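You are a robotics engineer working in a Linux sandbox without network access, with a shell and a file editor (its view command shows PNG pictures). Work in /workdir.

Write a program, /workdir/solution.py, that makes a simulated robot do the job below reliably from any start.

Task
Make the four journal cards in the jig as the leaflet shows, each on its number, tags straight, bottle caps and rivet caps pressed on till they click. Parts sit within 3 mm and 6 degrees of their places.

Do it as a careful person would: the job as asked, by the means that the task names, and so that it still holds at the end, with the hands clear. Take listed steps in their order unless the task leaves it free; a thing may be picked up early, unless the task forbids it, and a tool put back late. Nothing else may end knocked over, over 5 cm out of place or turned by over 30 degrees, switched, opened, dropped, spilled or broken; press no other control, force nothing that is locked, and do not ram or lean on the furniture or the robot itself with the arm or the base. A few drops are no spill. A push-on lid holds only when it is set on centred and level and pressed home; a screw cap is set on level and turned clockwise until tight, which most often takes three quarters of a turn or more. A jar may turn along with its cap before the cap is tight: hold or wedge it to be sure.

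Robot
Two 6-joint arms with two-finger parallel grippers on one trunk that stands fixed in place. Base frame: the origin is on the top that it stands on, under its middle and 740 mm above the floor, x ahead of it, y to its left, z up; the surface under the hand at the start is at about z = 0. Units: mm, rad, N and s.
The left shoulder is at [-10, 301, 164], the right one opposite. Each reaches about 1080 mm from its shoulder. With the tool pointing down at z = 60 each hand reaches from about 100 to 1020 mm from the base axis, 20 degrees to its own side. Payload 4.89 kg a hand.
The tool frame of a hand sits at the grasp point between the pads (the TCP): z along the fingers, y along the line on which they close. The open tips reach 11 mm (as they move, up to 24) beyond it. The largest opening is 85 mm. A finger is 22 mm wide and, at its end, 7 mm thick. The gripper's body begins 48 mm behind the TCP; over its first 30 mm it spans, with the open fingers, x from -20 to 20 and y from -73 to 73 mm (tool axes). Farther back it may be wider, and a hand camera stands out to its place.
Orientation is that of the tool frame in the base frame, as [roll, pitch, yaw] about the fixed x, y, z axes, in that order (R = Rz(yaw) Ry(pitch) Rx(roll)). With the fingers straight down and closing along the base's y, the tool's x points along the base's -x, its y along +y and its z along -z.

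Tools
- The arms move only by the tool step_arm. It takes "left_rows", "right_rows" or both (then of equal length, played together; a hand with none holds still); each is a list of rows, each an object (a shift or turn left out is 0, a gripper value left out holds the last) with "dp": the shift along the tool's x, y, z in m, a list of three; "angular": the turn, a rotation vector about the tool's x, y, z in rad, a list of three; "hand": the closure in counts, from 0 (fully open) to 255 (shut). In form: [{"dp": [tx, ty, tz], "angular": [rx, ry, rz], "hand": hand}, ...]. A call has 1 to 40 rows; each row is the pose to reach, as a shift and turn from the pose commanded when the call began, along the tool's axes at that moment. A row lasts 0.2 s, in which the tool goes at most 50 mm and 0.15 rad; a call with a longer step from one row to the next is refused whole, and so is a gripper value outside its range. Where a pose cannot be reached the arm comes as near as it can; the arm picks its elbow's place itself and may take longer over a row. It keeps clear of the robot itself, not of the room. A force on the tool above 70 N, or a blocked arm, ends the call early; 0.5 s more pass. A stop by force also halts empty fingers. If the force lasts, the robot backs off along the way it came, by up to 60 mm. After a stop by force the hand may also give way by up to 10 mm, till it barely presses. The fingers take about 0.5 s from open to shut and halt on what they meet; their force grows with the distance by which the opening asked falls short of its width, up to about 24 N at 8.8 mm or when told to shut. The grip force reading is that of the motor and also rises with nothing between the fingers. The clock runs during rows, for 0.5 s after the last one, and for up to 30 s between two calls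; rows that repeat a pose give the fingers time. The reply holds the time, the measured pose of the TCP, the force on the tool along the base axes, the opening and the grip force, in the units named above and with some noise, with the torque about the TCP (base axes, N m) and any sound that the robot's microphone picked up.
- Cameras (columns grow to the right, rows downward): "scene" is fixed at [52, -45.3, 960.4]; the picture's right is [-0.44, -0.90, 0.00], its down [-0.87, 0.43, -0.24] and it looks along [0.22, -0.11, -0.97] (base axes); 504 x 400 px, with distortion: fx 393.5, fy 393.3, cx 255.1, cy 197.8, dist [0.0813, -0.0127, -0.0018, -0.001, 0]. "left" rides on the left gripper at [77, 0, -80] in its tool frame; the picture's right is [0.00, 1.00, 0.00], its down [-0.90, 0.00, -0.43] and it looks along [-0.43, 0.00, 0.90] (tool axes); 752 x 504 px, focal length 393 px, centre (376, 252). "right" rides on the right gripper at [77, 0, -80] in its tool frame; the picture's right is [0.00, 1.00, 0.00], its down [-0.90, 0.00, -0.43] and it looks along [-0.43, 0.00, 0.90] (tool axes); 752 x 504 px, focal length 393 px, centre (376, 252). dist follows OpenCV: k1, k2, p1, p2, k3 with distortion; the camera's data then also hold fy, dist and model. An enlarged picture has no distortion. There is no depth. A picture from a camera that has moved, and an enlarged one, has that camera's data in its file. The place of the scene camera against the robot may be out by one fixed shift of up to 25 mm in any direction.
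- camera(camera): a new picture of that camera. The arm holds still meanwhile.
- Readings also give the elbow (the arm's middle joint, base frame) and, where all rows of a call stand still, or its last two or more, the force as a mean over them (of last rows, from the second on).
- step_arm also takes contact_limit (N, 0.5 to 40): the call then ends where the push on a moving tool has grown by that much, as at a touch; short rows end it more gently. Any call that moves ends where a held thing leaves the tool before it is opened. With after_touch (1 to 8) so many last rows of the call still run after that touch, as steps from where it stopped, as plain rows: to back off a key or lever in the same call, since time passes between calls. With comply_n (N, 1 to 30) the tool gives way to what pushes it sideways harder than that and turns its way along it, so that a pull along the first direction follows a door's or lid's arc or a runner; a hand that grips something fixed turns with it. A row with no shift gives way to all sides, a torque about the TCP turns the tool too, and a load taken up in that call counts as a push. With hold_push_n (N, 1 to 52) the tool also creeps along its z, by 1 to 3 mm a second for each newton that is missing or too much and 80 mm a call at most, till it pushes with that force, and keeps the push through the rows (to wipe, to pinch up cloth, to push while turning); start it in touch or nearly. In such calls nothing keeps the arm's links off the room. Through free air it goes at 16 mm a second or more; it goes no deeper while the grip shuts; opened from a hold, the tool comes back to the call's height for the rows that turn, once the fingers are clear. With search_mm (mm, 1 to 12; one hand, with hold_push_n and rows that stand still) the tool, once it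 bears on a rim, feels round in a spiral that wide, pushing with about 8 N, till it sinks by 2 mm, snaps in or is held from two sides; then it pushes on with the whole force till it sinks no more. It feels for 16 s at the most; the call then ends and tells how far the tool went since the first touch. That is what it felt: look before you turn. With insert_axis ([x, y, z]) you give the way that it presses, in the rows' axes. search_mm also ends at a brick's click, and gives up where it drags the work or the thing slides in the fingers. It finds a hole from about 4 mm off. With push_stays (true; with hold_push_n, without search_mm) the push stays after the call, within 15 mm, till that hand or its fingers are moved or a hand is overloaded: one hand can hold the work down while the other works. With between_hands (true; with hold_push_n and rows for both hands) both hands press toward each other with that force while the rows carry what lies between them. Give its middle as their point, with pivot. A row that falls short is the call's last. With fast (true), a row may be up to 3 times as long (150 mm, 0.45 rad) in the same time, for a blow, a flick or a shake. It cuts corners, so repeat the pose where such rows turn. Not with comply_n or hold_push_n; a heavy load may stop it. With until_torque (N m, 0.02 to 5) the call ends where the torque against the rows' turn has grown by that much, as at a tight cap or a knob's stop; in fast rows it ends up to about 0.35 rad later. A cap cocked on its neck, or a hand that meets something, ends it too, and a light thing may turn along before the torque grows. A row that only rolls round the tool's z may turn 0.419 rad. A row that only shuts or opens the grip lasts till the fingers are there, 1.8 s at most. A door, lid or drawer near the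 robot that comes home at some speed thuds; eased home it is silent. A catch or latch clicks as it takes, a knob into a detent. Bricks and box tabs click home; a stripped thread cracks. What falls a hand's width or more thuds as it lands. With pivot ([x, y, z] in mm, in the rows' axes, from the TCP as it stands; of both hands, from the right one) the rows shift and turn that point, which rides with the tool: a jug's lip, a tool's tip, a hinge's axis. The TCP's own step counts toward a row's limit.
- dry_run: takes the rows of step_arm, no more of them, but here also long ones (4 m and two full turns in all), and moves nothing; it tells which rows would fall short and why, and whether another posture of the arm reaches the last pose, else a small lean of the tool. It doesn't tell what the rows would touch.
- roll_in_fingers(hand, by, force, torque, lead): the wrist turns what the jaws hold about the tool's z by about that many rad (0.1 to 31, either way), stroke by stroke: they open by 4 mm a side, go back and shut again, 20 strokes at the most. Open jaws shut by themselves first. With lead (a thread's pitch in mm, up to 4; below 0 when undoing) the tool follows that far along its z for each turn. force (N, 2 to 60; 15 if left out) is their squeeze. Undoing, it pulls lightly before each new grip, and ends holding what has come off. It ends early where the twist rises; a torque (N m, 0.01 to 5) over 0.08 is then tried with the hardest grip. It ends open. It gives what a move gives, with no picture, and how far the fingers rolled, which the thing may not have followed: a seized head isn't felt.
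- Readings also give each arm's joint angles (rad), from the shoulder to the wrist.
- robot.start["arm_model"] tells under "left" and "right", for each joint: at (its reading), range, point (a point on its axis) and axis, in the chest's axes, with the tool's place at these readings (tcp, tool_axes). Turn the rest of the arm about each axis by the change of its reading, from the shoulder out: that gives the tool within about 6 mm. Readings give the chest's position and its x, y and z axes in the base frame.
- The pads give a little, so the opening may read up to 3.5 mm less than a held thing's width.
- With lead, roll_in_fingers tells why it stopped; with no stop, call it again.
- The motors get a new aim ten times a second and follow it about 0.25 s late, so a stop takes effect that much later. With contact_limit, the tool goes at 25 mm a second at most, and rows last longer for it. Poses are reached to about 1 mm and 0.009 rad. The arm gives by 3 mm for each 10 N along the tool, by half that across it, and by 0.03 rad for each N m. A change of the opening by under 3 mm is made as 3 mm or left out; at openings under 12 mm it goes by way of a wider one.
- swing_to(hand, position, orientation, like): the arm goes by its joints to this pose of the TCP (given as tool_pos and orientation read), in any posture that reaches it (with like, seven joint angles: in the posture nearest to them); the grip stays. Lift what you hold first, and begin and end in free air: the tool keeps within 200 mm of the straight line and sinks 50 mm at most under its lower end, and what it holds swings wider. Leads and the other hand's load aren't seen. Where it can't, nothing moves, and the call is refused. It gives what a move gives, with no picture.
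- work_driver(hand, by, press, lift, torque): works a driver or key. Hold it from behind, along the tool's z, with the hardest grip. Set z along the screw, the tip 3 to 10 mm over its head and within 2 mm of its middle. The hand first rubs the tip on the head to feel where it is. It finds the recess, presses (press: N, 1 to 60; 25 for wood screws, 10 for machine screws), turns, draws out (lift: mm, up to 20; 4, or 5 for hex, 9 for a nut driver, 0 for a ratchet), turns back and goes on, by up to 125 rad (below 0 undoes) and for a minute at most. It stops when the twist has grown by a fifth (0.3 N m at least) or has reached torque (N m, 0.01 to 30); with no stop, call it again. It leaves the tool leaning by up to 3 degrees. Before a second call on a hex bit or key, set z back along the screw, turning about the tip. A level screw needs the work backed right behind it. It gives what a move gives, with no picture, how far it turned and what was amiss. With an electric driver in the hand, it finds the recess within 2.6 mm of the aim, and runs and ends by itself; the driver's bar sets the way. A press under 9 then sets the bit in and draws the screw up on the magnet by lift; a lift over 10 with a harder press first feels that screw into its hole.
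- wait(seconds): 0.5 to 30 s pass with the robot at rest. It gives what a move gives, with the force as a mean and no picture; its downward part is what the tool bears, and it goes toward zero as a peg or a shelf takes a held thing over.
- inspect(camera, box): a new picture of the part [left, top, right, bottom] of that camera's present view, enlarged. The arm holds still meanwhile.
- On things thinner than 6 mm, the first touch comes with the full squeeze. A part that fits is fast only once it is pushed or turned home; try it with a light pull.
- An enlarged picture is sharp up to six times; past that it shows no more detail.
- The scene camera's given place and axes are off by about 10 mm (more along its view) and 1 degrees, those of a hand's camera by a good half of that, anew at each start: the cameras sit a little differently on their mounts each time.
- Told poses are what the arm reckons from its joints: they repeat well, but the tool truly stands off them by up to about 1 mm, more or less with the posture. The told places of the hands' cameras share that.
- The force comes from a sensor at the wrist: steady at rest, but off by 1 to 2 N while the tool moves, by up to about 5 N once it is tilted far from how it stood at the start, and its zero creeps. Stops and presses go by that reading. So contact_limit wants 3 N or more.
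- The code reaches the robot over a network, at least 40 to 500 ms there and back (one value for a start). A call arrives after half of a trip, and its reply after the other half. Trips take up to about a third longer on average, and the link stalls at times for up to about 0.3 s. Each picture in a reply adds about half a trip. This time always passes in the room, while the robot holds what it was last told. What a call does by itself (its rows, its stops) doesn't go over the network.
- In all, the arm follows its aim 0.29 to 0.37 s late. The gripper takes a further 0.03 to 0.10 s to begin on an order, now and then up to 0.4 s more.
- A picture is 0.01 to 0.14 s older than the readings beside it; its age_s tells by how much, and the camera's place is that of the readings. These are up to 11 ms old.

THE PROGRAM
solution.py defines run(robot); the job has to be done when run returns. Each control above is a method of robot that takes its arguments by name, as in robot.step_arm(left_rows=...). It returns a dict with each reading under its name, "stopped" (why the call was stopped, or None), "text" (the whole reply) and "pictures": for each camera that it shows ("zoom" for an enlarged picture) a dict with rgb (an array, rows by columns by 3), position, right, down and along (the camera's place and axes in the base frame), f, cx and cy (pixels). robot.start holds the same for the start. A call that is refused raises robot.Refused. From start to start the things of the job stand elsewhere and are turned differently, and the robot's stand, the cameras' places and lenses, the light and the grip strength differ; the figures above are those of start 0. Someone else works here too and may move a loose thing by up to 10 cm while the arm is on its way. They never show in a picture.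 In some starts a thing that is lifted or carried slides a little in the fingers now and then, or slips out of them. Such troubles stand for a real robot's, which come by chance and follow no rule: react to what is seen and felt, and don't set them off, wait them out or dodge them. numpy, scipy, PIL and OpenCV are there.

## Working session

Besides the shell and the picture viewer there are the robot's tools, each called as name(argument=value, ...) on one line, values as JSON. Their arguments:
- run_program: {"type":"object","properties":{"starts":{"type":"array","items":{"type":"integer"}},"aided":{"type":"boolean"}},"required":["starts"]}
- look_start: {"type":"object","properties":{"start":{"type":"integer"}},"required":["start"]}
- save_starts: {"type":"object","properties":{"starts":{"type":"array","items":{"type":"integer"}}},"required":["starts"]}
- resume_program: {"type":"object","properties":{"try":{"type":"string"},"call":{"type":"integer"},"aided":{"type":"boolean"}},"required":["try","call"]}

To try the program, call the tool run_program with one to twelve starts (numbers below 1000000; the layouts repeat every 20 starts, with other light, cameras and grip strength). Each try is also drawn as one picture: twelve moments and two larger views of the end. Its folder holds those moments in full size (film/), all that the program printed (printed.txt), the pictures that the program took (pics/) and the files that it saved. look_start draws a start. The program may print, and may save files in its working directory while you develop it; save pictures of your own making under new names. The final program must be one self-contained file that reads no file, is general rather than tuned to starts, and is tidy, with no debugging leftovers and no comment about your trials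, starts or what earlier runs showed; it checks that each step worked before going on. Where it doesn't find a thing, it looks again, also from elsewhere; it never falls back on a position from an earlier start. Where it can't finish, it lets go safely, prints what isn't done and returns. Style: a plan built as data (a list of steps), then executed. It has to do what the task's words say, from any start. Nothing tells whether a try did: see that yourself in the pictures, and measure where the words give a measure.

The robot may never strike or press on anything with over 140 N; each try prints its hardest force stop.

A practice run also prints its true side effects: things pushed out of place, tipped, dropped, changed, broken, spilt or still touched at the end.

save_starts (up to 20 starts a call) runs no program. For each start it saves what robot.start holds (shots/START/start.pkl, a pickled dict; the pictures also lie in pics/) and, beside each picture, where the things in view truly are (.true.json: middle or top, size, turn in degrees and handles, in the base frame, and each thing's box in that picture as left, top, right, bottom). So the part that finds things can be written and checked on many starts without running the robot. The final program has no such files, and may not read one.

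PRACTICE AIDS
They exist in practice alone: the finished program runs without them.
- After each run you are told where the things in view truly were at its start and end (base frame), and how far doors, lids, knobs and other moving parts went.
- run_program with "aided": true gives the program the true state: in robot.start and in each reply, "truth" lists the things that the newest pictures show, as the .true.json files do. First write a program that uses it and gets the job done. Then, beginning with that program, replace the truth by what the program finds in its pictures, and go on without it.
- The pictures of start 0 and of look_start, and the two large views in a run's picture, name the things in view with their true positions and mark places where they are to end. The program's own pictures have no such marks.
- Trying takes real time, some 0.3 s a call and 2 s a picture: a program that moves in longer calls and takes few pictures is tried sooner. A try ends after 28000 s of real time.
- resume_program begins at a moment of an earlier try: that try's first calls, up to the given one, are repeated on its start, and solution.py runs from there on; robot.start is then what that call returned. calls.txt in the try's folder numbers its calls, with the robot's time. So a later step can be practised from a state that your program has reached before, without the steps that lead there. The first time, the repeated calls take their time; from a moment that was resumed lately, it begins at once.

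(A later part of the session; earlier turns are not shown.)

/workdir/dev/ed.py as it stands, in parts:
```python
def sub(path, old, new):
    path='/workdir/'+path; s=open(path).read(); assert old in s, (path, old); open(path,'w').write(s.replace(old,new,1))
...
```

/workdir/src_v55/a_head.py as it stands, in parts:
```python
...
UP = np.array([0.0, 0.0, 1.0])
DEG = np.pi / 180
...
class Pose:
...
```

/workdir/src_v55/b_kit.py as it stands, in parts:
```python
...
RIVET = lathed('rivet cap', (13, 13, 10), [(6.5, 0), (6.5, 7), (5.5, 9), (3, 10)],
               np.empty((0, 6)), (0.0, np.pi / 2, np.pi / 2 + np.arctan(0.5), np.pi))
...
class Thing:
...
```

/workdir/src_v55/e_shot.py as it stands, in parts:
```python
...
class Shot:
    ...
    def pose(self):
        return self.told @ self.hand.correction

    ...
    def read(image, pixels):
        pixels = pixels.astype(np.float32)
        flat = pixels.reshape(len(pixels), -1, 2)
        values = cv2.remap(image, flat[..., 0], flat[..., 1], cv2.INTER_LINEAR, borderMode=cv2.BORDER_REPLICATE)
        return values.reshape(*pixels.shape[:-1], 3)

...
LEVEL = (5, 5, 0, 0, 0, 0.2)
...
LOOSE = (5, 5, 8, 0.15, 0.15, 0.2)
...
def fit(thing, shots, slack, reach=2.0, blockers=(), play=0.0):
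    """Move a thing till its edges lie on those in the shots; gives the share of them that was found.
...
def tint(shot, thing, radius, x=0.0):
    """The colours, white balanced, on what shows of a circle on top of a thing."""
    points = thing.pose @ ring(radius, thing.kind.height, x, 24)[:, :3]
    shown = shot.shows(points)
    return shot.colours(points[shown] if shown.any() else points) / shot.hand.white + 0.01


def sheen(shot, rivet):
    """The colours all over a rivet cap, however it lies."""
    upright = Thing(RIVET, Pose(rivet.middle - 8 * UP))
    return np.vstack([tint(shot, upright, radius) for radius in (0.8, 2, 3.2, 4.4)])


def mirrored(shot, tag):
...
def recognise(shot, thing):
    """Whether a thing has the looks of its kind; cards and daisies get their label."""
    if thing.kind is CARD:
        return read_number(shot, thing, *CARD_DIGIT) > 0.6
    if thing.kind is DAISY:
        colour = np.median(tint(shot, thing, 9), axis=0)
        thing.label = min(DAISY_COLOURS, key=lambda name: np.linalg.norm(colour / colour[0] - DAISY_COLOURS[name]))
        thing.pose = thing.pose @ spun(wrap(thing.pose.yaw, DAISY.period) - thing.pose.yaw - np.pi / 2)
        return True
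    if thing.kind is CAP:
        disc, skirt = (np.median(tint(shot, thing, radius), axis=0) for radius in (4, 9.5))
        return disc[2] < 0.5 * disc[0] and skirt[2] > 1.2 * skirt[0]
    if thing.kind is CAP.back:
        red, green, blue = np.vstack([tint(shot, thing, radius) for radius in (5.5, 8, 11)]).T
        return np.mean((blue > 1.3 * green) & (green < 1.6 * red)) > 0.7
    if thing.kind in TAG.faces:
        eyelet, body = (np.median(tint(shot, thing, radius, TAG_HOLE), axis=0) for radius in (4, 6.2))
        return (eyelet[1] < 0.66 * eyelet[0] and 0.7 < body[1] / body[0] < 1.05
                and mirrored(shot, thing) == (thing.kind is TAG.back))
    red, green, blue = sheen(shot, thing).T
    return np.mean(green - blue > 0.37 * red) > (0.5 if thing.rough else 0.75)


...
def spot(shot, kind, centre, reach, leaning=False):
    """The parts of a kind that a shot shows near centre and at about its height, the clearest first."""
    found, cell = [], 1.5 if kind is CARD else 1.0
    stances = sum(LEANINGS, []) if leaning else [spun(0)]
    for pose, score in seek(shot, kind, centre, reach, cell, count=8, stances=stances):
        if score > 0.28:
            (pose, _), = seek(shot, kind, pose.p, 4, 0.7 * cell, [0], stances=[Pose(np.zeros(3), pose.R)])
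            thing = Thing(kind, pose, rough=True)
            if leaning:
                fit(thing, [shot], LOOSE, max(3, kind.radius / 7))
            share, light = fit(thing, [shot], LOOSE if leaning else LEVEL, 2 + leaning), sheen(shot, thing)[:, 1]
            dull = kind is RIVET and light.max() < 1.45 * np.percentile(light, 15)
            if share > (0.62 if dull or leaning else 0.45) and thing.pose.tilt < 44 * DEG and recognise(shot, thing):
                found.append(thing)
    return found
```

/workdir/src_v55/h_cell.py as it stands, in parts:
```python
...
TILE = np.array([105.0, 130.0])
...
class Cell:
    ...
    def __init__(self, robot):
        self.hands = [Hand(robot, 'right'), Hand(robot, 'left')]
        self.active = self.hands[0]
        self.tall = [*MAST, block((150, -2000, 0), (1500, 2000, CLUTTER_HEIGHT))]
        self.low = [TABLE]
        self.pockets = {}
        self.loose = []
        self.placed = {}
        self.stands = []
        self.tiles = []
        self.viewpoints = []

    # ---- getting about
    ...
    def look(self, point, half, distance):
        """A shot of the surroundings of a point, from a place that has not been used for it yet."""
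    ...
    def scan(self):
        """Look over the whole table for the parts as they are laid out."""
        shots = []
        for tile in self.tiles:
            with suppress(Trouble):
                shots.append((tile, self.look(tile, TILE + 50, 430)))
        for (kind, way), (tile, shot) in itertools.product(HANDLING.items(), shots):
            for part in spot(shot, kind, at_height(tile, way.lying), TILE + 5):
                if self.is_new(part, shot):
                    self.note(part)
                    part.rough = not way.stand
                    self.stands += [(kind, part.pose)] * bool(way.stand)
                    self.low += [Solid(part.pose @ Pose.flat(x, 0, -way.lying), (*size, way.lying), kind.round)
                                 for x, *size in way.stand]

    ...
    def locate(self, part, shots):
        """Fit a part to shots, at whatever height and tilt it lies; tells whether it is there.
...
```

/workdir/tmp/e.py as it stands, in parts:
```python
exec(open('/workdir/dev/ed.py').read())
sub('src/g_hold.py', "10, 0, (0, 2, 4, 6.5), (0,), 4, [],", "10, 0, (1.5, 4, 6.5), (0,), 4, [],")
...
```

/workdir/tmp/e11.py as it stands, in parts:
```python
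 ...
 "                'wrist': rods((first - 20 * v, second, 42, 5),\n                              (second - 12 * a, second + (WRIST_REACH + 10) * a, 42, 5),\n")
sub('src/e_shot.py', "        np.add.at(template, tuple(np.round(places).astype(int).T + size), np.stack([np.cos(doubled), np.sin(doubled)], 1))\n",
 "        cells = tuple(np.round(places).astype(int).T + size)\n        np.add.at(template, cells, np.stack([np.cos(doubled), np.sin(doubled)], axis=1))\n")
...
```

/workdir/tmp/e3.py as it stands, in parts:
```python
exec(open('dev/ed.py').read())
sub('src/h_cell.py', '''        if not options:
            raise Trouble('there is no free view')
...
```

View /workdir/tmp/a.png

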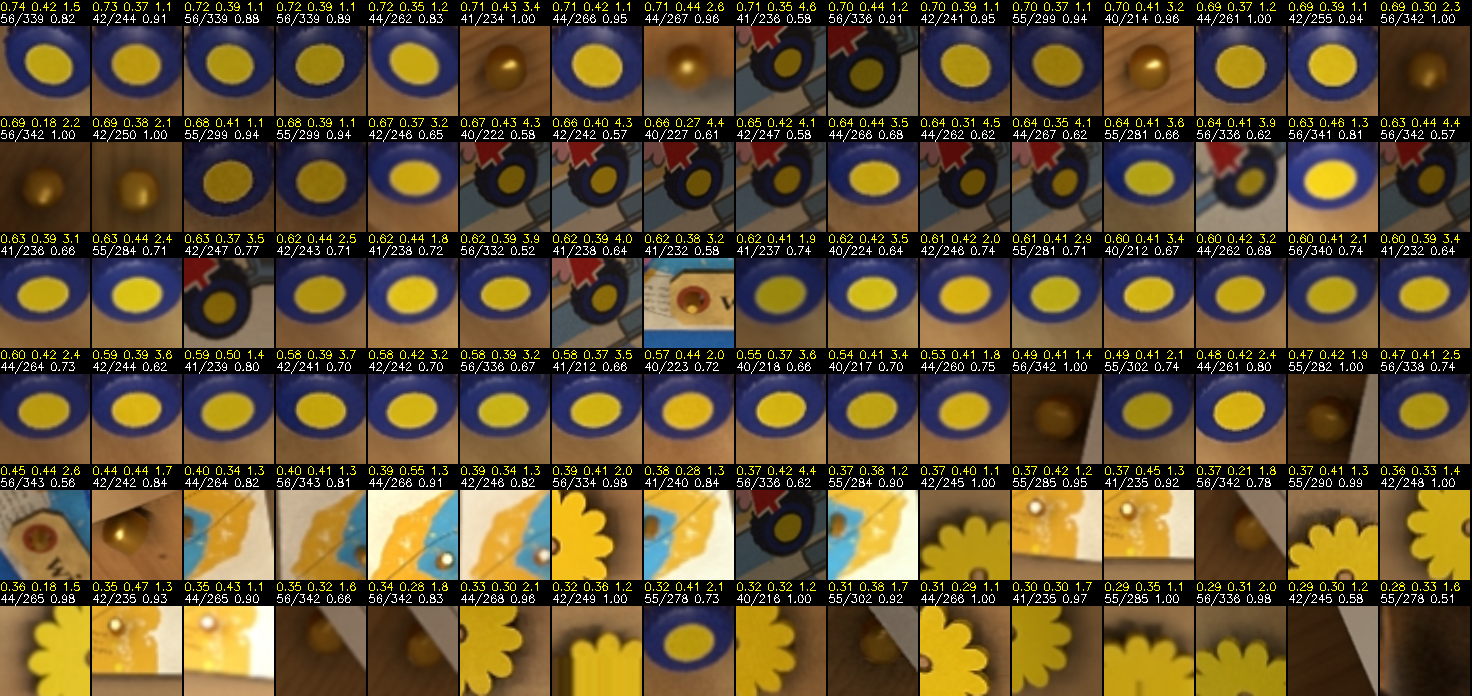

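```bash
cd /workdir && cat dev/ed.py && python - <<'EOF'
exec(open('/workdir/dev/ed.py').read())
sub('src/e_shot.py', '''def sheen(shot, rivet):
    """The colours all over a rivet cap, however it lies."""
    upright = Thing(RIVET, Pose(rivet.middle - 8 * UP))
    return np.vstack([tint(shot, upright, radius) for radius in (0.8, 2, 3.2, 4.4)])
''', '''def sheen(shot, rivet):
    """What share of a rivet cap, however it lies, has the colour of brass, and whether it gleams."""
    upright = Thing(RIVET, Pose(rivet.middle - 8 * UP))
    red, green, blue = np.vstack([tint(shot, upright, radius) for radius in (0.8, 2, 3.2, 4.4)]).T
    return np.mean(green - blue > 0.37 * red), green.max() > 1.45 * np.percentile(green, 15)
''')
sub('src/e_shot.py', '''    red, green, blue = sheen(shot, thing).T
    return np.mean(green - blue > 0.37 * red) > (0.5 if thing.rough else 0.75)
''', '''    return sheen(shot, thing)[0] > (0.5 if thing.rough else 0.75)
''')
sub('src/e_shot.py', '''            share, light = fit(thing, [shot], LOOSE if leaning else LEVEL, 2 + leaning), sheen(shot, thing)[:, 1]
            dull = kind is RIVET and light.max() < 1.45 * np.percentile(light, 15)
            if share > (0.62 if dull or leaning else 0.45) and thing.pose.tilt < 44 * DEG and recognise(shot, thing):
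                found.append(thing)
''', '''            share = fit(thing, [shot], LOOSE if leaning else LEVEL, 2 + leaning)
            brass, gleams = sheen(shot, thing) if kind is RIVET else (0, True)
            plain = gleams and brass > 0.9 and score > 0.45     # enough where a round rim fades into its shadow
            outlined = share > (0.45 if gleams and not leaning else 0.62)
            if (plain or outlined) and thing.pose.tilt < 44 * DEG and recognise(shot, thing):
                found.append(thing)
''')
sub('src/h_cell.py', '''        self.viewpoints = []
        return self.locate(''', '''        self.viewpoints = [(point, eye) for point, eye in self.viewpoints if np.linalg.norm(point - part.middle) > 30]
        return self.locate(''')
sub('src/h_cell.py', '''                shots.append((tile, self.look(tile, TILE + 50, 430)))
''', '''                shots.append((tile, self.look(tile, TILE + 50, 430)))
        self.viewpoints = []
''')
EOF
grep -n "sheen\|viewpoints" src/*.py dev/dbg.py; ./build.sh; awk 'length>120' src/*.py
```

```text
def sub(path, old, new):
    path='/workdir/'+path; s=open(path).read(); assert old in s, (path, old); open(path,'w').write(s.replace(old,new,1))
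def between(path, a, b, new):
    path='/workdir/'+path; s=open(path).read(); i=s.index(a); j=s.index(b,i) if b else len(s); open(path,'w').write(s[:i]+new+s[j:])
src/e_shot.py:295:def sheen(shot, rivet):
src/e_shot.py:328:    return sheen(shot, thing)[0] > (0.5 if thing.rough else 0.75)
src/e_shot.py:351:            brass, gleams = sheen(shot, thing) if kind is RIVET else (0, True)
src/h_cell.py:40:        self.viewpoints = []
src/h_cell.py:90:        used = [eye for target, eye in self.viewpoints if np.linalg.norm(target - point) < 30]
src/h_cell.py:103:        self.viewpoints.append((point, pose @ CAMERA_MOUNT.p))
src/h_cell.py:198:        self.viewpoints = []
src/h_cell.py:271:        self.viewpoints = [(point, eye) for point, eye in self.viewpoints if np.linalg.norm(point - part.middle) > 30]
dev/dbg.py:107:            c = state['cell']; c.viewpoints = []; mid = np.mean([p.pose.p for p in c.pockets.values()], axis=0)
2205 solution.py
```

run_program(starts=[342,282,355,362])

```text
start 342: the program ran to its end; ended at 1273 s after 670 calls; force stops 0; side effects: none; picture: runs/057_start342/film.png
truly, at the start (base frame, mm): number eight card middle [356.0, 151.0, 23.0], turned -91.0 degrees; yellow daisy middle [316.0, -337.0, 19.0], turned -90.0 degrees; wish tag middle [424.0, 139.0, 19.0], turned -91.0 degrees; number five card middle [270.0, 152.0, 23.0], turned -91.0 degrees; white daisy middle [452.0, -337.0, 19.0], turned -90.0 degrees; wish tag middle [423.0, 49.0, 19.0], turned -91.0 degrees; number three card middle [355.0, 39.0, 23.0], turned -91.0 degrees; orange daisy middle [248.0, -337.0, 19.0], turned -90.0 degrees; wish tag middle [474.0, 139.0, 19.0], turned -91.0 degrees; number nine card middle [269.0, 40.0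, 23.0], turned -91.0 degrees; pink daisy middle [384.0, -337.0, 19.0], turned -90.0 degrees; wish tag middle [473.0, 49.0, 19.0], turned -91.0 degrees; navy bottle cap middle [248.0, -403.0, 19.0], turned -90.0 degrees; brass rivet cap middle [163.0, -344.0, 5.0], turned -44.0 degrees; navy bottle cap middle [316.0, -403.0, 19.0], turned -90.0 degrees; brass rivet cap middle [472.0, -248.0, 5.0], turned 79.0 degrees
truly, at the end (base frame, mm): number eight card middle [382.0, -104.0, 26.0], turned -90.0 degrees; yellow daisy middle [381.0, -83.0, 25.0], turned -90.0 degrees; wish tag middle [275.0, -127.0, 25.0], turned -89.0 degrees; number five card middle [382.0, -215.0, 26.0], turned -90.0 degrees; white daisy middle [381.0, -195.0, 25.0], turned -91.0 degrees; wish tag middle [367.0, -126.0, 25.0], turned -88.0 degrees; number three card middle [289.0, -105.0, 26.0], turned -90.0 degrees; orange daisy middle [290.0, -84.0, 25.0], turned -92.0 degrees; wish tag middle [275.0, -238.0, 25.0], turned -89.0 degrees; number nine card middle [290.0, -215.0, 26.0], turned -90.0 degrees; pink daisy middle [290.0, -195.0, 25.0], turned -90.0 degrees; wish tag middle [367.0, -238.0, 25.0], turned -90.0 degrees; navy bottle cap middle [289.0, -85.0, 30.0], turned -90.0 degrees; brass rivet cap middle [367.0, -226.0, 31.0], turned -134.0 degrees; navy bottle cap middle [382.0, -195.0, 30.0], turned -89.0 degrees; brass rivet cap middle [367.0, -115.0, 31.0], turned -16.0 degrees
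All four cards are made.
troubles 0 real 735

start 282: the program ran to its end; ended at 1392 s after 694 calls; force stops 0; side effects: none; picture: runs/057_start282/film.png
truly, at the start (base frame, mm): number eight card middle [356.0, 151.0, 23.0], turned -91.0 degrees; yellow daisy middle [316.0, -337.0, 19.0], turned -90.0 degrees; wish tag middle [424.0, 139.0, 19.0], turned -91.0 degrees; number five card middle [270.0, 152.0, 23.0], turned -91.0 degrees; white daisy middle [452.0, -337.0, 19.0], turned -90.0 degrees; wish tag middle [423.0, 49.0, 19.0], turned -91.0 degrees; number three card middle [355.0, 39.0, 23.0], turned -91.0 degrees; orange daisy middle [248.0, -337.0, 19.0], turned -90.0 degrees; wish tag middle [474.0, 139.0, 19.0], turned -91.0 degrees; number nine card middle [269.0, 40.0, 23.0], turned -91.0 degrees; pink daisy middle [384.0, -337.0, 19.0], turned -90.0 degrees; wish tag middle [473.0, 49.0, 19.0], turned -91.0 degrees; navy bottle cap middle [248.0, -403.0, 19.0], turned -90.0 degrees; brass rivet cap middle [163.0, -344.0, 5.0], turned -44.0 degrees; navy bottle cap middle [316.0, -403.0, 19.0], turned -90.0 degrees; brass rivet cap middle [472.0, -248.0, 5.0], turned 79.0 degrees
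truly, at the end (base frame, mm): number eight card middle [382.0, -105.0, 26.0], turned -90.0 degrees; yellow daisy middle [381.0, -84.0, 25.0], turned -90.0 degrees; wish tag middle [275.0, -127.0, 25.0], turned -90.0 degrees; number five card middle [381.0, -215.0, 26.0], turned -90.0 degrees; white daisy middle [381.0, -195.0, 25.0], turned -90.0 degrees; wish tag middle [366.0, -128.0, 25.0], turned -91.0 degrees; number three card middle [289.0, -104.0, 26.0], turned -90.0 degrees; orange daisy middle [289.0, -84.0, 25.0], turned -92.0 degrees; wish tag middle [275.0, -238.0, 25.0], turned -88.0 degrees; number nine card middle [290.0, -215.0, 26.0], turned -90.0 degrees; pink daisy middle [289.0, -195.0, 25.0], turned -91.0 degrees; wish tag middle [366.0, -238.0, 25.0], turned -92.0 degrees; navy bottle cap middle [289.0, -84.0, 30.0], turned -90.0 degrees; brass rivet cap middle [366.0, -226.0, 31.0], turned -132.0 degrees; navy bottle cap middle [381.0, -195.0, 30.0], turned -90.0 degrees; brass rivet cap middle [367.0, -116.0, 31.0], turned -11.0 degrees
Mishap: bottle cap on card 8 (the bottle cap did not settle in its place).
All four cards are made.
troubles 1 real 775

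start 355: the program ran to its end; ended at 1317 s after 683 calls; force stops 0; side effects: none; picture: runs/057_start355/film.png
truly, at the start (base frame, mm): number eight card middle [350.0, 156.0, 23.0], turned -91.0 degrees; yellow daisy middle [301.0, -323.0, 19.0], turned -92.0 degrees; wish tag middle [418.0, 144.0, 19.0], turned -91.0 degrees; number five card middle [264.0, 157.0, 23.0], turned -91.0 degrees; white daisy middle [437.0, -329.0, 19.0], turned -92.0 degrees; wish tag middle [416.0, 54.0, 19.0], turned -91.0 degrees; number three card middle [348.0, 44.0, 23.0], turned -91.0 degrees; orange daisy middle [233.0, -321.0, 19.0], turned -92.0 degrees; wish tag middle [468.0, 143.0, 19.0], turned -91.0 degrees; number nine card middle [262.0, 45.0, 23.0], turned -91.0 degrees; pink daisy middle [369.0, -326.0, 19.0], turned -92.0 degrees; wish tag middle [466.0, 53.0, 19.0], turned -91.0 degrees; navy bottle cap middle [231.0, -387.0, 19.0], turned -92.0 degrees; brass rivet cap middle [612.0, -435.0, 5.0], turned 159.0 degrees; navy bottle cap middle [299.0, -389.0, 19.0], turned -92.0 degrees; brass rivet cap middle [226.0, -210.0, 5.0], turned 42.0 degrees
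truly, at the end (base frame, mm): number eight card middle [382.0, -105.0, 26.0], turned -90.0 degrees; yellow daisy middle [381.0, -85.0, 25.0], turned -91.0 degrees; wish tag middle [274.0, -126.0, 25.0], turned -90.0 degrees; number five card middle [381.0, -215.0, 26.0], turned -90.0 degrees; white daisy middle [380.0, -195.0, 25.0], turned -90.0 degrees; wish tag middle [366.0, -127.0, 25.0], turned -90.0 degrees; number three card middle [289.0, -104.0, 26.0], turned -90.0 degrees; orange daisy middle [290.0, -84.0, 25.0], turned -90.0 degrees; wish tag middle [275.0, -238.0, 25.0], turned -90.0 degrees; number nine card middle [289.0, -214.0, 26.0], turned -90.0 degrees; pink daisy middle [290.0, -194.0, 25.0], turned -90.0 degrees; wish tag middle [365.0, -238.0, 25.0], turned -90.0 degrees; navy bottle cap middle [289.0, -194.0, 30.0], turned -91.0 degrees; brass rivet cap middle [274.0, -225.0, 31.0], turned -91.0 degrees; navy bottle cap middle [289.0, -84.0, 30.0], turned -92.0 degrees; brass rivet cap middle [367.0, -116.0, 31.0], turned -47.0 degrees
Mishap: rivet cap on card 8 (the rivet cap sits askew in the fingers).
All four cards are made.
troubles 1 real 752

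start 362: the program ran to its end; ended at 1593 s after 753 calls; force stops 0; side effects: none; picture: runs/057_start362/film.png
truly, at the start (base frame, mm): number eight card middle [356.0, 151.0, 23.0], turned -91.0 degrees; yellow daisy middle [316.0, -337.0, 19.0], turned -90.0 degrees; wish tag middle [424.0, 139.0, 19.0], turned -91.0 degrees; number five card middle [270.0, 152.0, 23.0], turned -91.0 degrees; white daisy middle [452.0, -337.0, 19.0], turned -90.0 degrees; wish tag middle [423.0, 49.0, 19.0], turned -91.0 degrees; number three card middle [355.0, 39.0, 23.0], turned -91.0 degrees; orange daisy middle [248.0, -337.0, 19.0], turned -90.0 degrees; wish tag middle [474.0, 139.0, 19.0], turned -91.0 degrees; number nine card middle [269.0, 40.0, 23.0], turned -91.0 degrees; pink daisy middle [384.0, -337.0, 19.0], turned -90.0 degrees; wish tag middle [473.0, 49.0, 19.0], turned -91.0 degrees; navy bottle cap middle [248.0, -403.0, 19.0], turned -90.0 degrees; navy bottle cap middle [316.0, -403.0, 19.0], turned -90.0 degrees; brass rivet cap middle [472.0, -248.0, 5.0], turned 79.0 degrees; navy bottle cap middle [384.0, -403.0, 19.0], turned -90.0 degrees
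truly, at the end (base frame, mm): number eight card middle [381.0, -104.0, 26.0], turned -90.0 degrees; yellow daisy middle [382.0, -84.0, 25.0], turned -89.0 degrees; wish tag middle [273.0, -128.0, 25.0], turned -90.0 degrees; number five card middle [382.0, -215.0, 26.0], turned -90.0 degrees; white daisy middle [381.0, -195.0, 25.0], turned -91.0 degrees; wish tag middle [367.0, -127.0, 25.0], turned -90.0 degrees; number three card middle [289.0, -105.0, 26.0], turned -90.0 degrees; orange daisy middle [289.0, -85.0, 25.0], turned -90.0 degrees; wish tag middle [273.0, -238.0, 25.0], turned -93.0 degrees; number nine card middle [289.0, -215.0, 26.0], turned -90.0 degrees; pink daisy middle [289.0, -195.0, 25.0], turned -90.0 degrees; wish tag middle [367.0, -238.0, 25.0], turned -88.0 degrees; navy bottle cap middle [289.0, -85.0, 30.0], turned -87.0 degrees; brass rivet cap middle [367.0, -226.0, 31.0], turned -43.0 degrees; navy bottle cap middle [382.0, -195.0, 30.0], turned -89.0 degrees; brass rivet cap middle [366.0, -115.0, 31.0], turned -11.0 degrees
Mishap: tag on card 5 (the tag is not where it was).
Mishap: rivet cap on card 5 (the fingers did not close squarely on the rivet cap).
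Mishap: rivet cap on card 5 (the rivet cap is not where it was).
Mishap: rivet cap on card 9 (neither hand can get at the rivet cap).
Mishap: rivet cap on card 9 (the rivet cap is not where it was).
Mishap: rivet cap on card 9 (neither hand can get at the rivet cap).
Mishap: rivet cap on card 9 (the rivet cap is not where it was).
All four cards are made.
troubles 7 real 1008
```

```bash
cd /workdir && grep -n -i "rivet" runs/057_start362/log.txt | cut -c1-220 | tail -90
```

```text
161:[438 799s] == rivet cap on card 8 
162:[442 806s]   locate True rivet cap [ 472.09 -248.43   -0.  ] yaw 0.7 tilt 0.0 was [ 472.63 -247.51    4.  ] shares [0.96, 0.96, 0.63] 52 shots [111, 112] 
164:[446 811s]   locate True rivet cap [ 472.12 -248.57   -0.  ] yaw 0.7 tilt 0.0 was [ 472.09 -248.43   -0.  ] shares [0.96, 0.96, 0.69] 52 shots [113, 114] 
173:[465 843s] == rivet cap on card 5 
174:[469 856s]   locate True rivet cap [ 162.16 -343.75   -0.  ] yaw 2.1 tilt 0.0 was [ 165.21 -340.14    4.  ] shares [0.88, 0.88, 0.57] 52 shots [118, 119] 
176:[473 870s]   locate True rivet cap [ 162.19 -343.77   -0.  ] yaw 2.1 tilt 0.0 was [ 162.16 -343.75   -0.  ] shares [0.97, 0.97, 0.79] 52 shots [120, 121] 
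181:[495 921s]   locate True rivet cap [190.47 -15.02  -0.  ] yaw 90.1 tilt 0.0 was [190.1  -15.35  -0.18] shares [0.98, 0.98, 0.72] 52 shots [122, 123] 
183:[499 926s]   locate True rivet cap [190.22 -14.73  -0.  ] yaw 90.1 tilt 0.0 was [190.47 -15.02  -0.  ] shares [0.95, 0.95, 0.79] 52 shots [124, 125] 
185:[506 939s] !! TROUBLE Trouble the fingers did not close squarely on the rivet cap | gap 20.8 at [190.5 -14.5  24. ]
187:[511 946s]   locate False rivet cap [190.22 -14.73  -0.  ] yaw 90.1 tilt 0.0 was [190.22 -14.73  -0.  ] shares [0.41, 0.4, 0.39] 333 shots [126, 127] 
188:[511 946s] !! TROUBLE Trouble the rivet cap is not where it was | gap 20.8 at [190.2 -14.9  82.2]
189:[517 969s]   locate True rivet cap [137.28 -69.78  -0.  ] yaw -2.6 tilt 0.0 was [137.26 -70.09   0.  ] shares [0.95, 0.95, 0.6] 52 shots [129, 130] 
190:[517 969s]   search found rivet cap [137.28 -69.78  -0.  ] yaw -2.6 tilt 0.0  shot 130
192:[522 983s]   locate True rivet cap [137.64 -69.08  -0.  ] yaw -2.6 tilt 0.0 was [137.28 -69.78  -0.  ] shares [0.96, 0.96, 0.7] 52 shots [131, 132] 
201:[543 1018s] == rivet cap on card 3 
202:[547 1027s]   locate True rivet cap [ 432.25 -503.5    10.  ] yaw 0.5 tilt 180.0 was [ 431.89 -502.38    4.  ] shares [0.93, 0.93, 0.75] 52 shots [136, 137] 
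204:[551 1042s]   locate True rivet cap [ 431.92 -502.96   10.  ] yaw 0.5 tilt 180.0 was [ 432.25 -503.5    10.  ] shares [0.95, 0.95, 0.71] 52 shots [138, 139] 
209:[568 1091s]   locate True rivet cap [195.34 -29.75   6.5 ] yaw 113.8 tilt 90.0 was [190.89 -30.73   7.77] shares [0.94, 0.94, 0.94] 52 shots [140, 141] 
211:[574 1112s]   locate True rivet cap [194.67 -29.7    8.  ] yaw -81.9 tilt 90.0 was [195.34 -29.75   6.5 ] shares [0.95, 0.95, 0.95] 52 shots [142, 143] 
216:[595 1160s]   locate True rivet cap [169.88  63.21  -0.  ] yaw 130.0 tilt 0.0 was [170.82  63.25   4.72] shares [0.96, 0.96, 0.68] 52 shots [144, 145] 
218:[599 1166s]   locate True rivet cap [169.98  63.28  -0.  ] yaw 130.0 tilt 0.0 was [169.88  63.21  -0.  ] shares [0.94, 0.94, 0.71] 52 shots [146, 147] 
227:[625 1208s] == rivet cap on card 9 
228:[629 1216s]   locate True rivet cap [ 593.09 -401.11   -0.  ] yaw -0.6 tilt 0.0 was [ 590.56 -399.04    4.  ] shares [0.82, 0.82, 0.73] 104 shots [151, 152] 
229:[629 1216s] !! TROUBLE Trouble neither hand can get at the rivet cap | gap 85.2 at [ 530.9 -363.8  141.7]
230:[633 1240s]   locate True rivet cap [ 593.24 -401.17   -0.42] yaw -0.6 tilt 0.0 was [ 593.09 -401.11   -0.  ] shares [0.96, 0.96, 0.95] 208 shots [153, 154] 
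232:[637 1263s]   locate False rivet cap [ 593.24 -401.17   -0.42] yaw -0.6 tilt 0.0 was [ 593.24 -401.17   -0.42] shares [0.95, 0.95, 0.95] 573 shots [155, 156] 
233:[637 1263s] !! TROUBLE Trouble the rivet cap is not where it was | gap 0.0 at [ 562.5 -387.9   82.3]
234:[651 1305s]   locate True rivet cap [ 593.5  -401.13   -0.62] yaw 0.0 tilt 1.1 was [ 592.31 -399.88    0.  ] shares [0.96, 0.96, 0.96] 244 shots [159, 160] 
235:[651 1305s]   search found rivet cap [ 593.5  -401.13   -0.62] yaw 0.0 tilt 1.1  shot 160
236:[651 1305s] !! TROUBLE Trouble neither hand can get at the rivet cap | gap 85.2 at [ 533.3 -366.2  137.8]
237:[655 1327s]   locate True rivet cap [ 592.39 -400.9    10.  ] yaw -19.8 tilt 180.0 was [ 593.5  -401.13   -0.62] shares [0.95, 0.95, 0.71] 104 shots [161, 162] 
239:[659 1350s]   locate False rivet cap [ 592.39 -400.9    10.  ] yaw -19.8 tilt 180.0 was [ 592.39 -400.9    10.  ] shares [0.69, 0.66, 0.65] 467 shots [163, 164] 
240:[659 1350s] !! TROUBLE Trouble the rivet cap is not where it was | gap 0.0 at [ 564.7 -389.5   82.4]
241:[670 1387s]   locate True rivet cap [ 592.46 -396.06    6.5 ] yaw 59.2 tilt 90.0 was [ 593.6  -400.87    0.  ] shares [0.95, 0.95, 0.95] 621 shots [167, 168] 
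242:[670 1387s]   search found rivet cap [ 592.46 -396.06    6.5 ] yaw 59.2 tilt 90.0  shot 168
244:[676 1423s]   locate True rivet cap [ 592.23 -401.26    1.5 ] yaw -111.7 tilt 0.0 was [ 592.46 -396.06    6.5 ] shares [0.96, 0.96, 0.92] 156 shots [169, 170] 
246:[680 1442s]   locate True rivet cap [ 591.39 -401.64    1.5 ] yaw -111.7 tilt 0.0 was [ 592.23 -401.26    1.5 ] shares [0.86, 0.86, 0.59] 52 shots [171, 172] 
249:[698 1480s]   locate True rivet cap [ 534.5 -399.9   -0. ] yaw -111.7 tilt 0.0 was [ 531.99 -401.74    1.5 ] shares [0.93, 0.93, 0.57] 52 shots [173, 174] 
251:[702 1487s]   locate True rivet cap [ 534.93 -399.81   -0.  ] yaw -111.7 tilt 0.0 was [ 534.5 -399.9   -0. ] shares [0.91, 0.91, 0.7] 52 shots [175, 176] 
```

```bash
cd /workdir && sed -n 225,262p runs/057_start362/log.txt | cut -c1-250; for k in 342 282; do echo; grep -n -A22 "== rivet cap on card 9" runs/057_start$k/log.txt | cut -c1-200; done; cat dev/sh.py
```

```text
[624 1207s]    heard snap
[624 1207s]   feel 20 True settled [-0.21  0.05 -0.13] 1 end [ 0.39  0.55 12.97] z 60.0 F [-0.6 -0.4  3.1]
[625 1208s] == rivet cap on card 9 
[629 1216s]   locate True rivet cap [ 593.09 -401.11   -0.  ] yaw -0.6 tilt 0.0 was [ 590.56 -399.04    4.  ] shares [0.82, 0.82, 0.73] 104 shots [151, 152] 
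[629 1216s] !! TROUBLE Trouble neither hand can get at the rivet cap | gap 85.2 at [ 530.9 -363.8  141.7]
[633 1240s]   locate True rivet cap [ 593.24 -401.17   -0.42] yaw -0.6 tilt 0.0 was [ 593.09 -401.11   -0.  ] shares [0.96, 0.96, 0.95] 208 shots [153, 154] 
[633 1240s]   choose right cost 11.9 lean 33 cam up yaw -102 depth 13.2 at -6 open 0  HAUL [-80.   0.   0.] [ 593.24 -401.17   -0.42] cpu 12.8
[637 1263s]   locate False rivet cap [ 593.24 -401.17   -0.42] yaw -0.6 tilt 0.0 was [ 593.24 -401.17   -0.42] shares [0.95, 0.95, 0.95] 573 shots [155, 156] 
[637 1263s] !! TROUBLE Trouble the rivet cap is not where it was | gap 0.0 at [ 562.5 -387.9   82.3]
[651 1305s]   locate True rivet cap [ 593.5  -401.13   -0.62] yaw 0.0 tilt 1.1 was [ 592.31 -399.88    0.  ] shares [0.96, 0.96, 0.96] 244 shots [159, 160] 
[651 1305s]   search found rivet cap [ 593.5  -401.13   -0.62] yaw 0.0 tilt 1.1  shot 160
[651 1305s] !! TROUBLE Trouble neither hand can get at the rivet cap | gap 85.2 at [ 533.3 -366.2  137.8]
[655 1327s]   locate True rivet cap [ 592.39 -400.9    10.  ] yaw -19.8 tilt 180.0 was [ 593.5  -401.13   -0.62] shares [0.95, 0.95, 0.71] 104 shots [161, 162] 
[655 1327s]   choose right cost 11.9 lean 31 cam down yaw 80 depth 3.0 at -3 open 0  HAUL [-80.   0.   0.] [ 592.39 -400.9    10.  ] cpu 12.1
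[659 1350s]   locate False rivet cap [ 592.39 -400.9    10.  ] yaw -19.8 tilt 180.0 was [ 592.39 -400.9    10.  ] shares [0.69, 0.66, 0.65] 467 shots [163, 164] 
[659 1350s] !! TROUBLE Trouble the rivet cap is not where it was | gap 0.0 at [ 564.7 -389.5   82.4]
[670 1387s]   locate True rivet cap [ 592.46 -396.06    6.5 ] yaw 59.2 tilt 90.0 was [ 593.6  -400.87    0.  ] shares [0.95, 0.95, 0.95] 621 shots [167, 168] 
[670 1387s]   search found rivet cap [ 592.46 -396.06    6.5 ] yaw 59.2 tilt 90.0  shot 168
[670 1387s]   choose left cost 6.3 lean 46 cam up yaw -80 depth 11.1 at -30 open 0  HAUL [-80.   0.   0.] [ 592.46 -396.06    6.5 ] cpu 12.2
[676 1423s]   locate True rivet cap [ 592.23 -401.26    1.5 ] yaw -111.7 tilt 0.0 was [ 592.46 -396.06    6.5 ] shares [0.96, 0.96, 0.92] 156 shots [169, 170] 
[676 1423s]   choose left cost 6.7 lean 56 cam up yaw -78 depth 15.3 at 11 open 0  HAUL [-60.   0.   0.] [ 592.23 -401.26    1.5 ] cpu 11.8
[680 1442s]   locate True rivet cap [ 591.39 -401.64    1.5 ] yaw -111.7 tilt 0.0 was [ 592.23 -401.26    1.5 ] shares [0.86, 0.86, 0.59] 52 shots [171, 172] 
[683 1449s]   feel 4 True settled [-0.02 -0.22  0.34] 2 end [-0.12 -0.02  5.86] z 30.2 F [-0.5  2.2  3.2]
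[694 1471s]   dragged [-60.   0.   0.] to [ 531.99 -401.74    1.5 ]
[698 1480s]   locate True rivet cap [ 534.5 -399.9   -0. ] yaw -111.7 tilt 0.0 was [ 531.99 -401.74    1.5 ] shares [0.93, 0.93, 0.57] 52 shots [173, 174] 
[698 1480s]   choose left cost 6.3 lean 12 cam down yaw 78 depth 0.0 at -5 open 21 grounded direct [ 534.5 -399.9   -0. ] cpu 1.5
[702 1487s]   locate True rivet cap [ 534.93 -399.81   -0.  ] yaw -111.7 tilt 0.0 was [ 534.5 -399.9   -0. ] shares [0.91, 0.91, 0.7] 52 shots [175, 176] 
[704 1493s]   feel 4 True settled [-0.11 -0.18 -0.16] 1 end [0.44 0.36 3.75] z 25.8 F [0.2 0.  0.8]
[706 1496s]   pinched gap 12.4
[711 1503s]   base card 9 [ 288.78 -214.05   20.  ] yaw -90.2 tilt 0.0 moved [0.2  0.52 0.  ] share 1.0 shots [177, 178]
[711 1503s]   gauge d_tool [-0.11  0.91  0.03] rot [ 0.89 -0.02  4.26] shares [0.99, 0.99, 0.99, 0.46, 0.53] shot 178 carried [ 273.36 -218.95   55.48] yaw -94.4 tilt 0.2 
[713 1507s]   feel 4.5 False settled [ 0.3  -0.11 -0.22] 1 end [ 0.5   0.09 -0.42] z 54.1 F [0.1 0.  0.3]
[716 1510s]   seated True [-0.85 -0.04  1.9 ] yaw 0.7 tilt 0.0 share 0.92 shot 179 
[719 1517s]    heard snap
[719 1517s]   feel 20 True settled [ 0.45 -0.19 -0.53] 1 end [ 0.75 -0.89 13.07] z 60.1 F [-0.1  0.3  3. ]
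[720 1518s] == card 8 review
[724 1524s]   locate True card 8 [ 381.03 -103.83   20.  ] yaw -90.1 tilt 0.0 was [ 381.08 -104.66   20.  ] shares [0.83, 0.82, 0.82] 13 shots [180, 181] 
[724 1524s]   seated True [-0.72 -0.01  0.  ] yaw -0.0 tilt 0.0 share 0.83 shot 181 

214:[557 1018s] == rivet cap on card 9 
215-[583 1075s]   locate True rivet cap [ 593.35 -401.23   -0.  ] yaw 0.2 tilt 0.0 was [ 592.72 -399.76    0.  ] shares [0.81, 0.81, 0.52] 52 shots [150, 151] 
216-[583 1075s]   search found rivet cap [ 593.35 -401.23   -0.  ] yaw 0.2 tilt 0.0  shot 151
217-[583 1075s]   choose left cost 5.2 lean 37 cam up yaw -89 depth 13.8 at -7 open 0  HAUL [-80.   0.   0.] [ 593.35 -401.23   -0.  ] cpu 17.2
218-[589 1107s]   locate True rivet cap [ 592.36 -401.61   -0.  ] yaw 0.2 tilt 0.0 was [ 593.35 -401.23   -0.  ] shares [0.82, 0.79, 0.68] 52 shots [152, 153] 
219-[595 1117s]   feel 4 True settled [ 0.47 -0.23  0.31] 5 end [ 0.57 -0.33  7.51] z 32.6 F [-0.6  1.8  0.6]
220-[609 1145s]   dragged [-80.   0.   0.] to [ 513.66 -401.11   -0.  ]
221-[613 1153s]   locate True rivet cap [ 513.78 -400.66   -0.  ] yaw 0.2 tilt 0.0 was [ 513.66 -401.11   -0.  ] shares [0.88, 0.88, 0.59] 52 shots [154, 155] 
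222-[613 1153s]   choose left cost 4.5 lean 12 cam down yaw 160 depth -0.0 at -5 open 21 grounded direct [ 513.78 -400.66   -0.  ] cpu 1.2
223-[617 1160s]   locate True rivet cap [ 513.63 -400.88   -0.  ] yaw 0.2 tilt 0.0 was [ 513.78 -400.66   -0.  ] shares [0.84, 0.84, 0.72] 104 shots [156, 157] 
224-[620 1168s]   feel 4 True settled [ 0.17  0.36 -0.46] 2 end [0.02 0.17 4.05] z 26.1 F [-0.3  0.4 -0.1]
225-[622 1171s]   pinched gap 12.8
226-[627 1179s]   base card 9 [ 289.06 -214.84   20.  ] yaw -90.0 tilt 0.0 moved [-0.76 -0.02 -0.  ] share 1.0 shots [158, 159]
227-[627 1179s]   gauge d_tool [-1.07 -0.41  0.23] rot [-0.09 -0.   -0.45] shares [0.74, 0.43, 0.74, 0.47, 0.38] shot 159 carried [ 276.64 -220.47   56.08] yaw -89.5 tilt 0.3 
228-[629 1183s]   feel 4.5 False settled [ 0.13 -0.01 -0.22] 1 end [ 0.13 -0.21 -0.02] z 54.8 F [-0.4 -0.1 -0.3]
229-[632 1186s]   seated True [-0.37  0.45  1.9 ] yaw 0.5 tilt 0.0 share 0.75 shot 160 
230-[635 1193s]    heard snap
231-[635 1193s]   feel 20 True settled [-0.07 -0.06 -0.43] 1 end [-0.47 -0.46 13.27] z 60.3 F [-1.8  0.2  2.5]
232-[636 1194s] == card 8 review
233-[640 1200s]   locate True card 8 [ 381.31 -104.37   20.  ] yaw -89.9 tilt 0.0 was [ 381.84 -104.64   20.  ] shares [0.9, 0.88, 0.88] 3 shots [161, 162] 
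234-[640 1200s]   seated True [-0.45 -0.05 -0.  ] yaw 0.1 tilt 0.0 share 0.9 shot 162 
235-[640 1200s] == tag on card 8 review
236-[644 1209s]   locate True tag [ 365.92 -127.19   23.  ] yaw -88.5 tilt 0.0 was [ 366.21 -127.01   23.  ] shares [0.87, 0.87, 0.87] 5 shots [163, 164] 

229:[606 1184s] == rivet cap on card 9 
230-[611 1197s]   locate True rivet cap [ 592.71 -401.69   -0.  ] yaw -0.0 tilt 0.0 was [ 590.67 -398.98    4.  ] shares [0.85, 0.85, 0.51] 52 shots [148, 149] 
231-[611 1197s]   choose left cost 5.2 lean 39 cam up yaw -88 depth 13.9 at -8 open 0  HAUL [-80.   0.   0.] [ 592.71 -401.69   -0.  ] cpu 17.9
232-[617 1230s]   locate True rivet cap [ 593.43 -401.41   -0.  ] yaw -0.0 tilt 0.0 was [ 592.71 -401.69   -0.  ] shares [0.9, 0.9, 0.75] 52 shots [150, 151] 
233-[620 1237s]   feel 4 True settled [-0.43 -0.05  0.56] 2 end [-0.33  0.05  7.23] z 32.3 F [ 0.  -1.8  2.7]
234-[634 1267s]   dragged [-80.   0.   0.] to [ 514.53 -400.71   -0.  ]
235-[638 1276s]   locate True rivet cap [ 514.75 -400.1    -0.  ] yaw -0.0 tilt 0.0 was [ 514.53 -400.71   -0.  ] shares [0.87, 0.87, 0.5] 52 shots [152, 153] 
236-[638 1276s]   choose left cost 4.5 lean 6 cam down yaw 130 depth -0.0 at -4 open 21 grounded direct [ 514.75 -400.1    -0.  ] cpu 1.1
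237-[642 1282s]   locate True rivet cap [ 514.89 -400.03    0.  ] yaw -0.0 tilt 0.0 was [ 514.75 -400.1    -0.  ] shares [0.85, 0.85, 0.83] 52 shots [154, 155] 
238-[644 1289s]   feel 4 True settled [-0.12  0.28 -0.24] 1 end [0.01 0.82 3.99] z 25.3 F [-0.2 -0.3  1.1]
239-[646 1292s]   pinched gap 12.8
240-[651 1300s]   base card 9 [ 290.22 -214.28   20.  ] yaw -90.0 tilt 0.0 moved [0.96 1.42 0.  ] share 1.0 shots [156, 157]
241-[651 1300s]   gauge d_tool [ 0.76  0.85 -0.08] rot [ 0.32 -0.    3.1 ] shares [0.93, 0.93, 0.47, 0.51, 0.43] shot 157 carried [ 278.25 -223.79   56.58] yaw -93.3 tilt 0.2 
242-[654 1306s]   feel 4.5 False settled [-0.01 -0.37 -0.02] 2 end [-0.01 -0.47  0.28] z 54.3 F [-1.  -0.8  0.8]
243-[657 1309s]   seated True [-0.39  0.39  1.9 ] yaw -0.7 tilt 0.0 share 0.84 shot 158 
244-[660 1316s]    heard snap
245-[660 1316s]   feel 20 True settled [-0.11 -0.33 -0.53] 1 end [-0.31 -1.03 13.07] z 60.1 F [-0.7 -0.3  2.2]
246-[661 1318s] == card 8 review
247-[665 1323s]   locate True card 8 [ 382.2  -104.74   20.  ] yaw -90.0 tilt 0.0 was [ 381.29 -105.88   20.  ] shares [0.95, 0.95, 0.95] 3 shots [159, 160] 
248-[665 1323s]   seated True [-0.67  1.2   0.  ] yaw 0.1 tilt 0.0 share 0.95 shot 160 
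249-[665 1323s] == tag on card 8 review
250-[669 1333s]   locate True tag [ 366.19 -128.09   23.  ] yaw -90.6 tilt 0.0 was [ 365.85 -127.65   23.  ] shares [0.88, 0.88, 0.88] 5 shots [161, 162] 
251-[669 1333s]   seated True [ 0.34 -1.02 -0.  ] yaw -0.6 tilt 0.0 share 0.86 shot 162 
# sh.py RUN call_from call_to [cols] [w]: contact sheet of the shots
exec(open('/workdir/dev/off.py').read())
run,a,b=sys.argv[1],int(sys.argv[2]),int(sys.argv[3])
st=pickle.load(open(f'/workdir/runs/{run}/state.pkl','rb')); idx=[k for k,s in enumerate(st['shots']) if a<=s['n']<=b]
st,hands,shots=loadstate(run,idx); ims=[]
for k in idx:
    im=canvas(shots[k]); cv2.putText(im,str(k),(8,45),0,1.5,(0,255,255),3); ims.append(im)
sheet(ims,int(sys.argv[4]) if len(sys.argv)>4 else 4,w=int(sys.argv[5]) if len(sys.argv)>5 else 380)
```

```bash
cd /workdir && python dev/sh.py 057_start362 151 174
```

```text
(no output)
```

View /workdir/tmp/a.png

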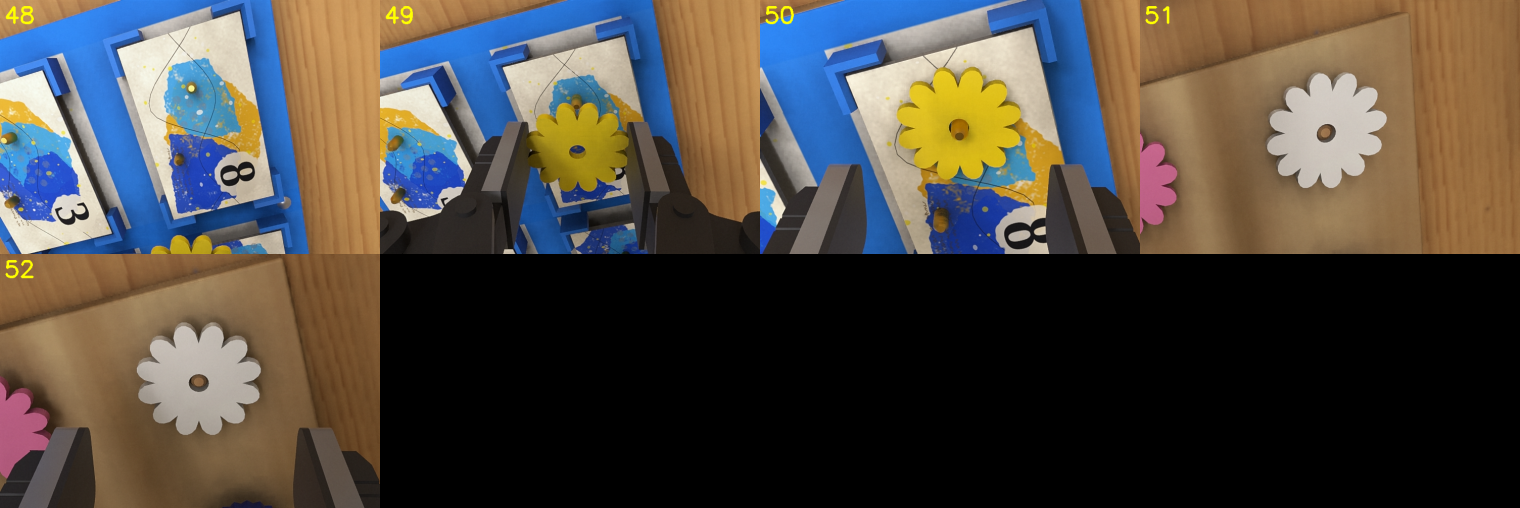

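```bash
cd /workdir && python dev/sh.py 057_start362 626 682 6 310
```

```text
(no output)
```

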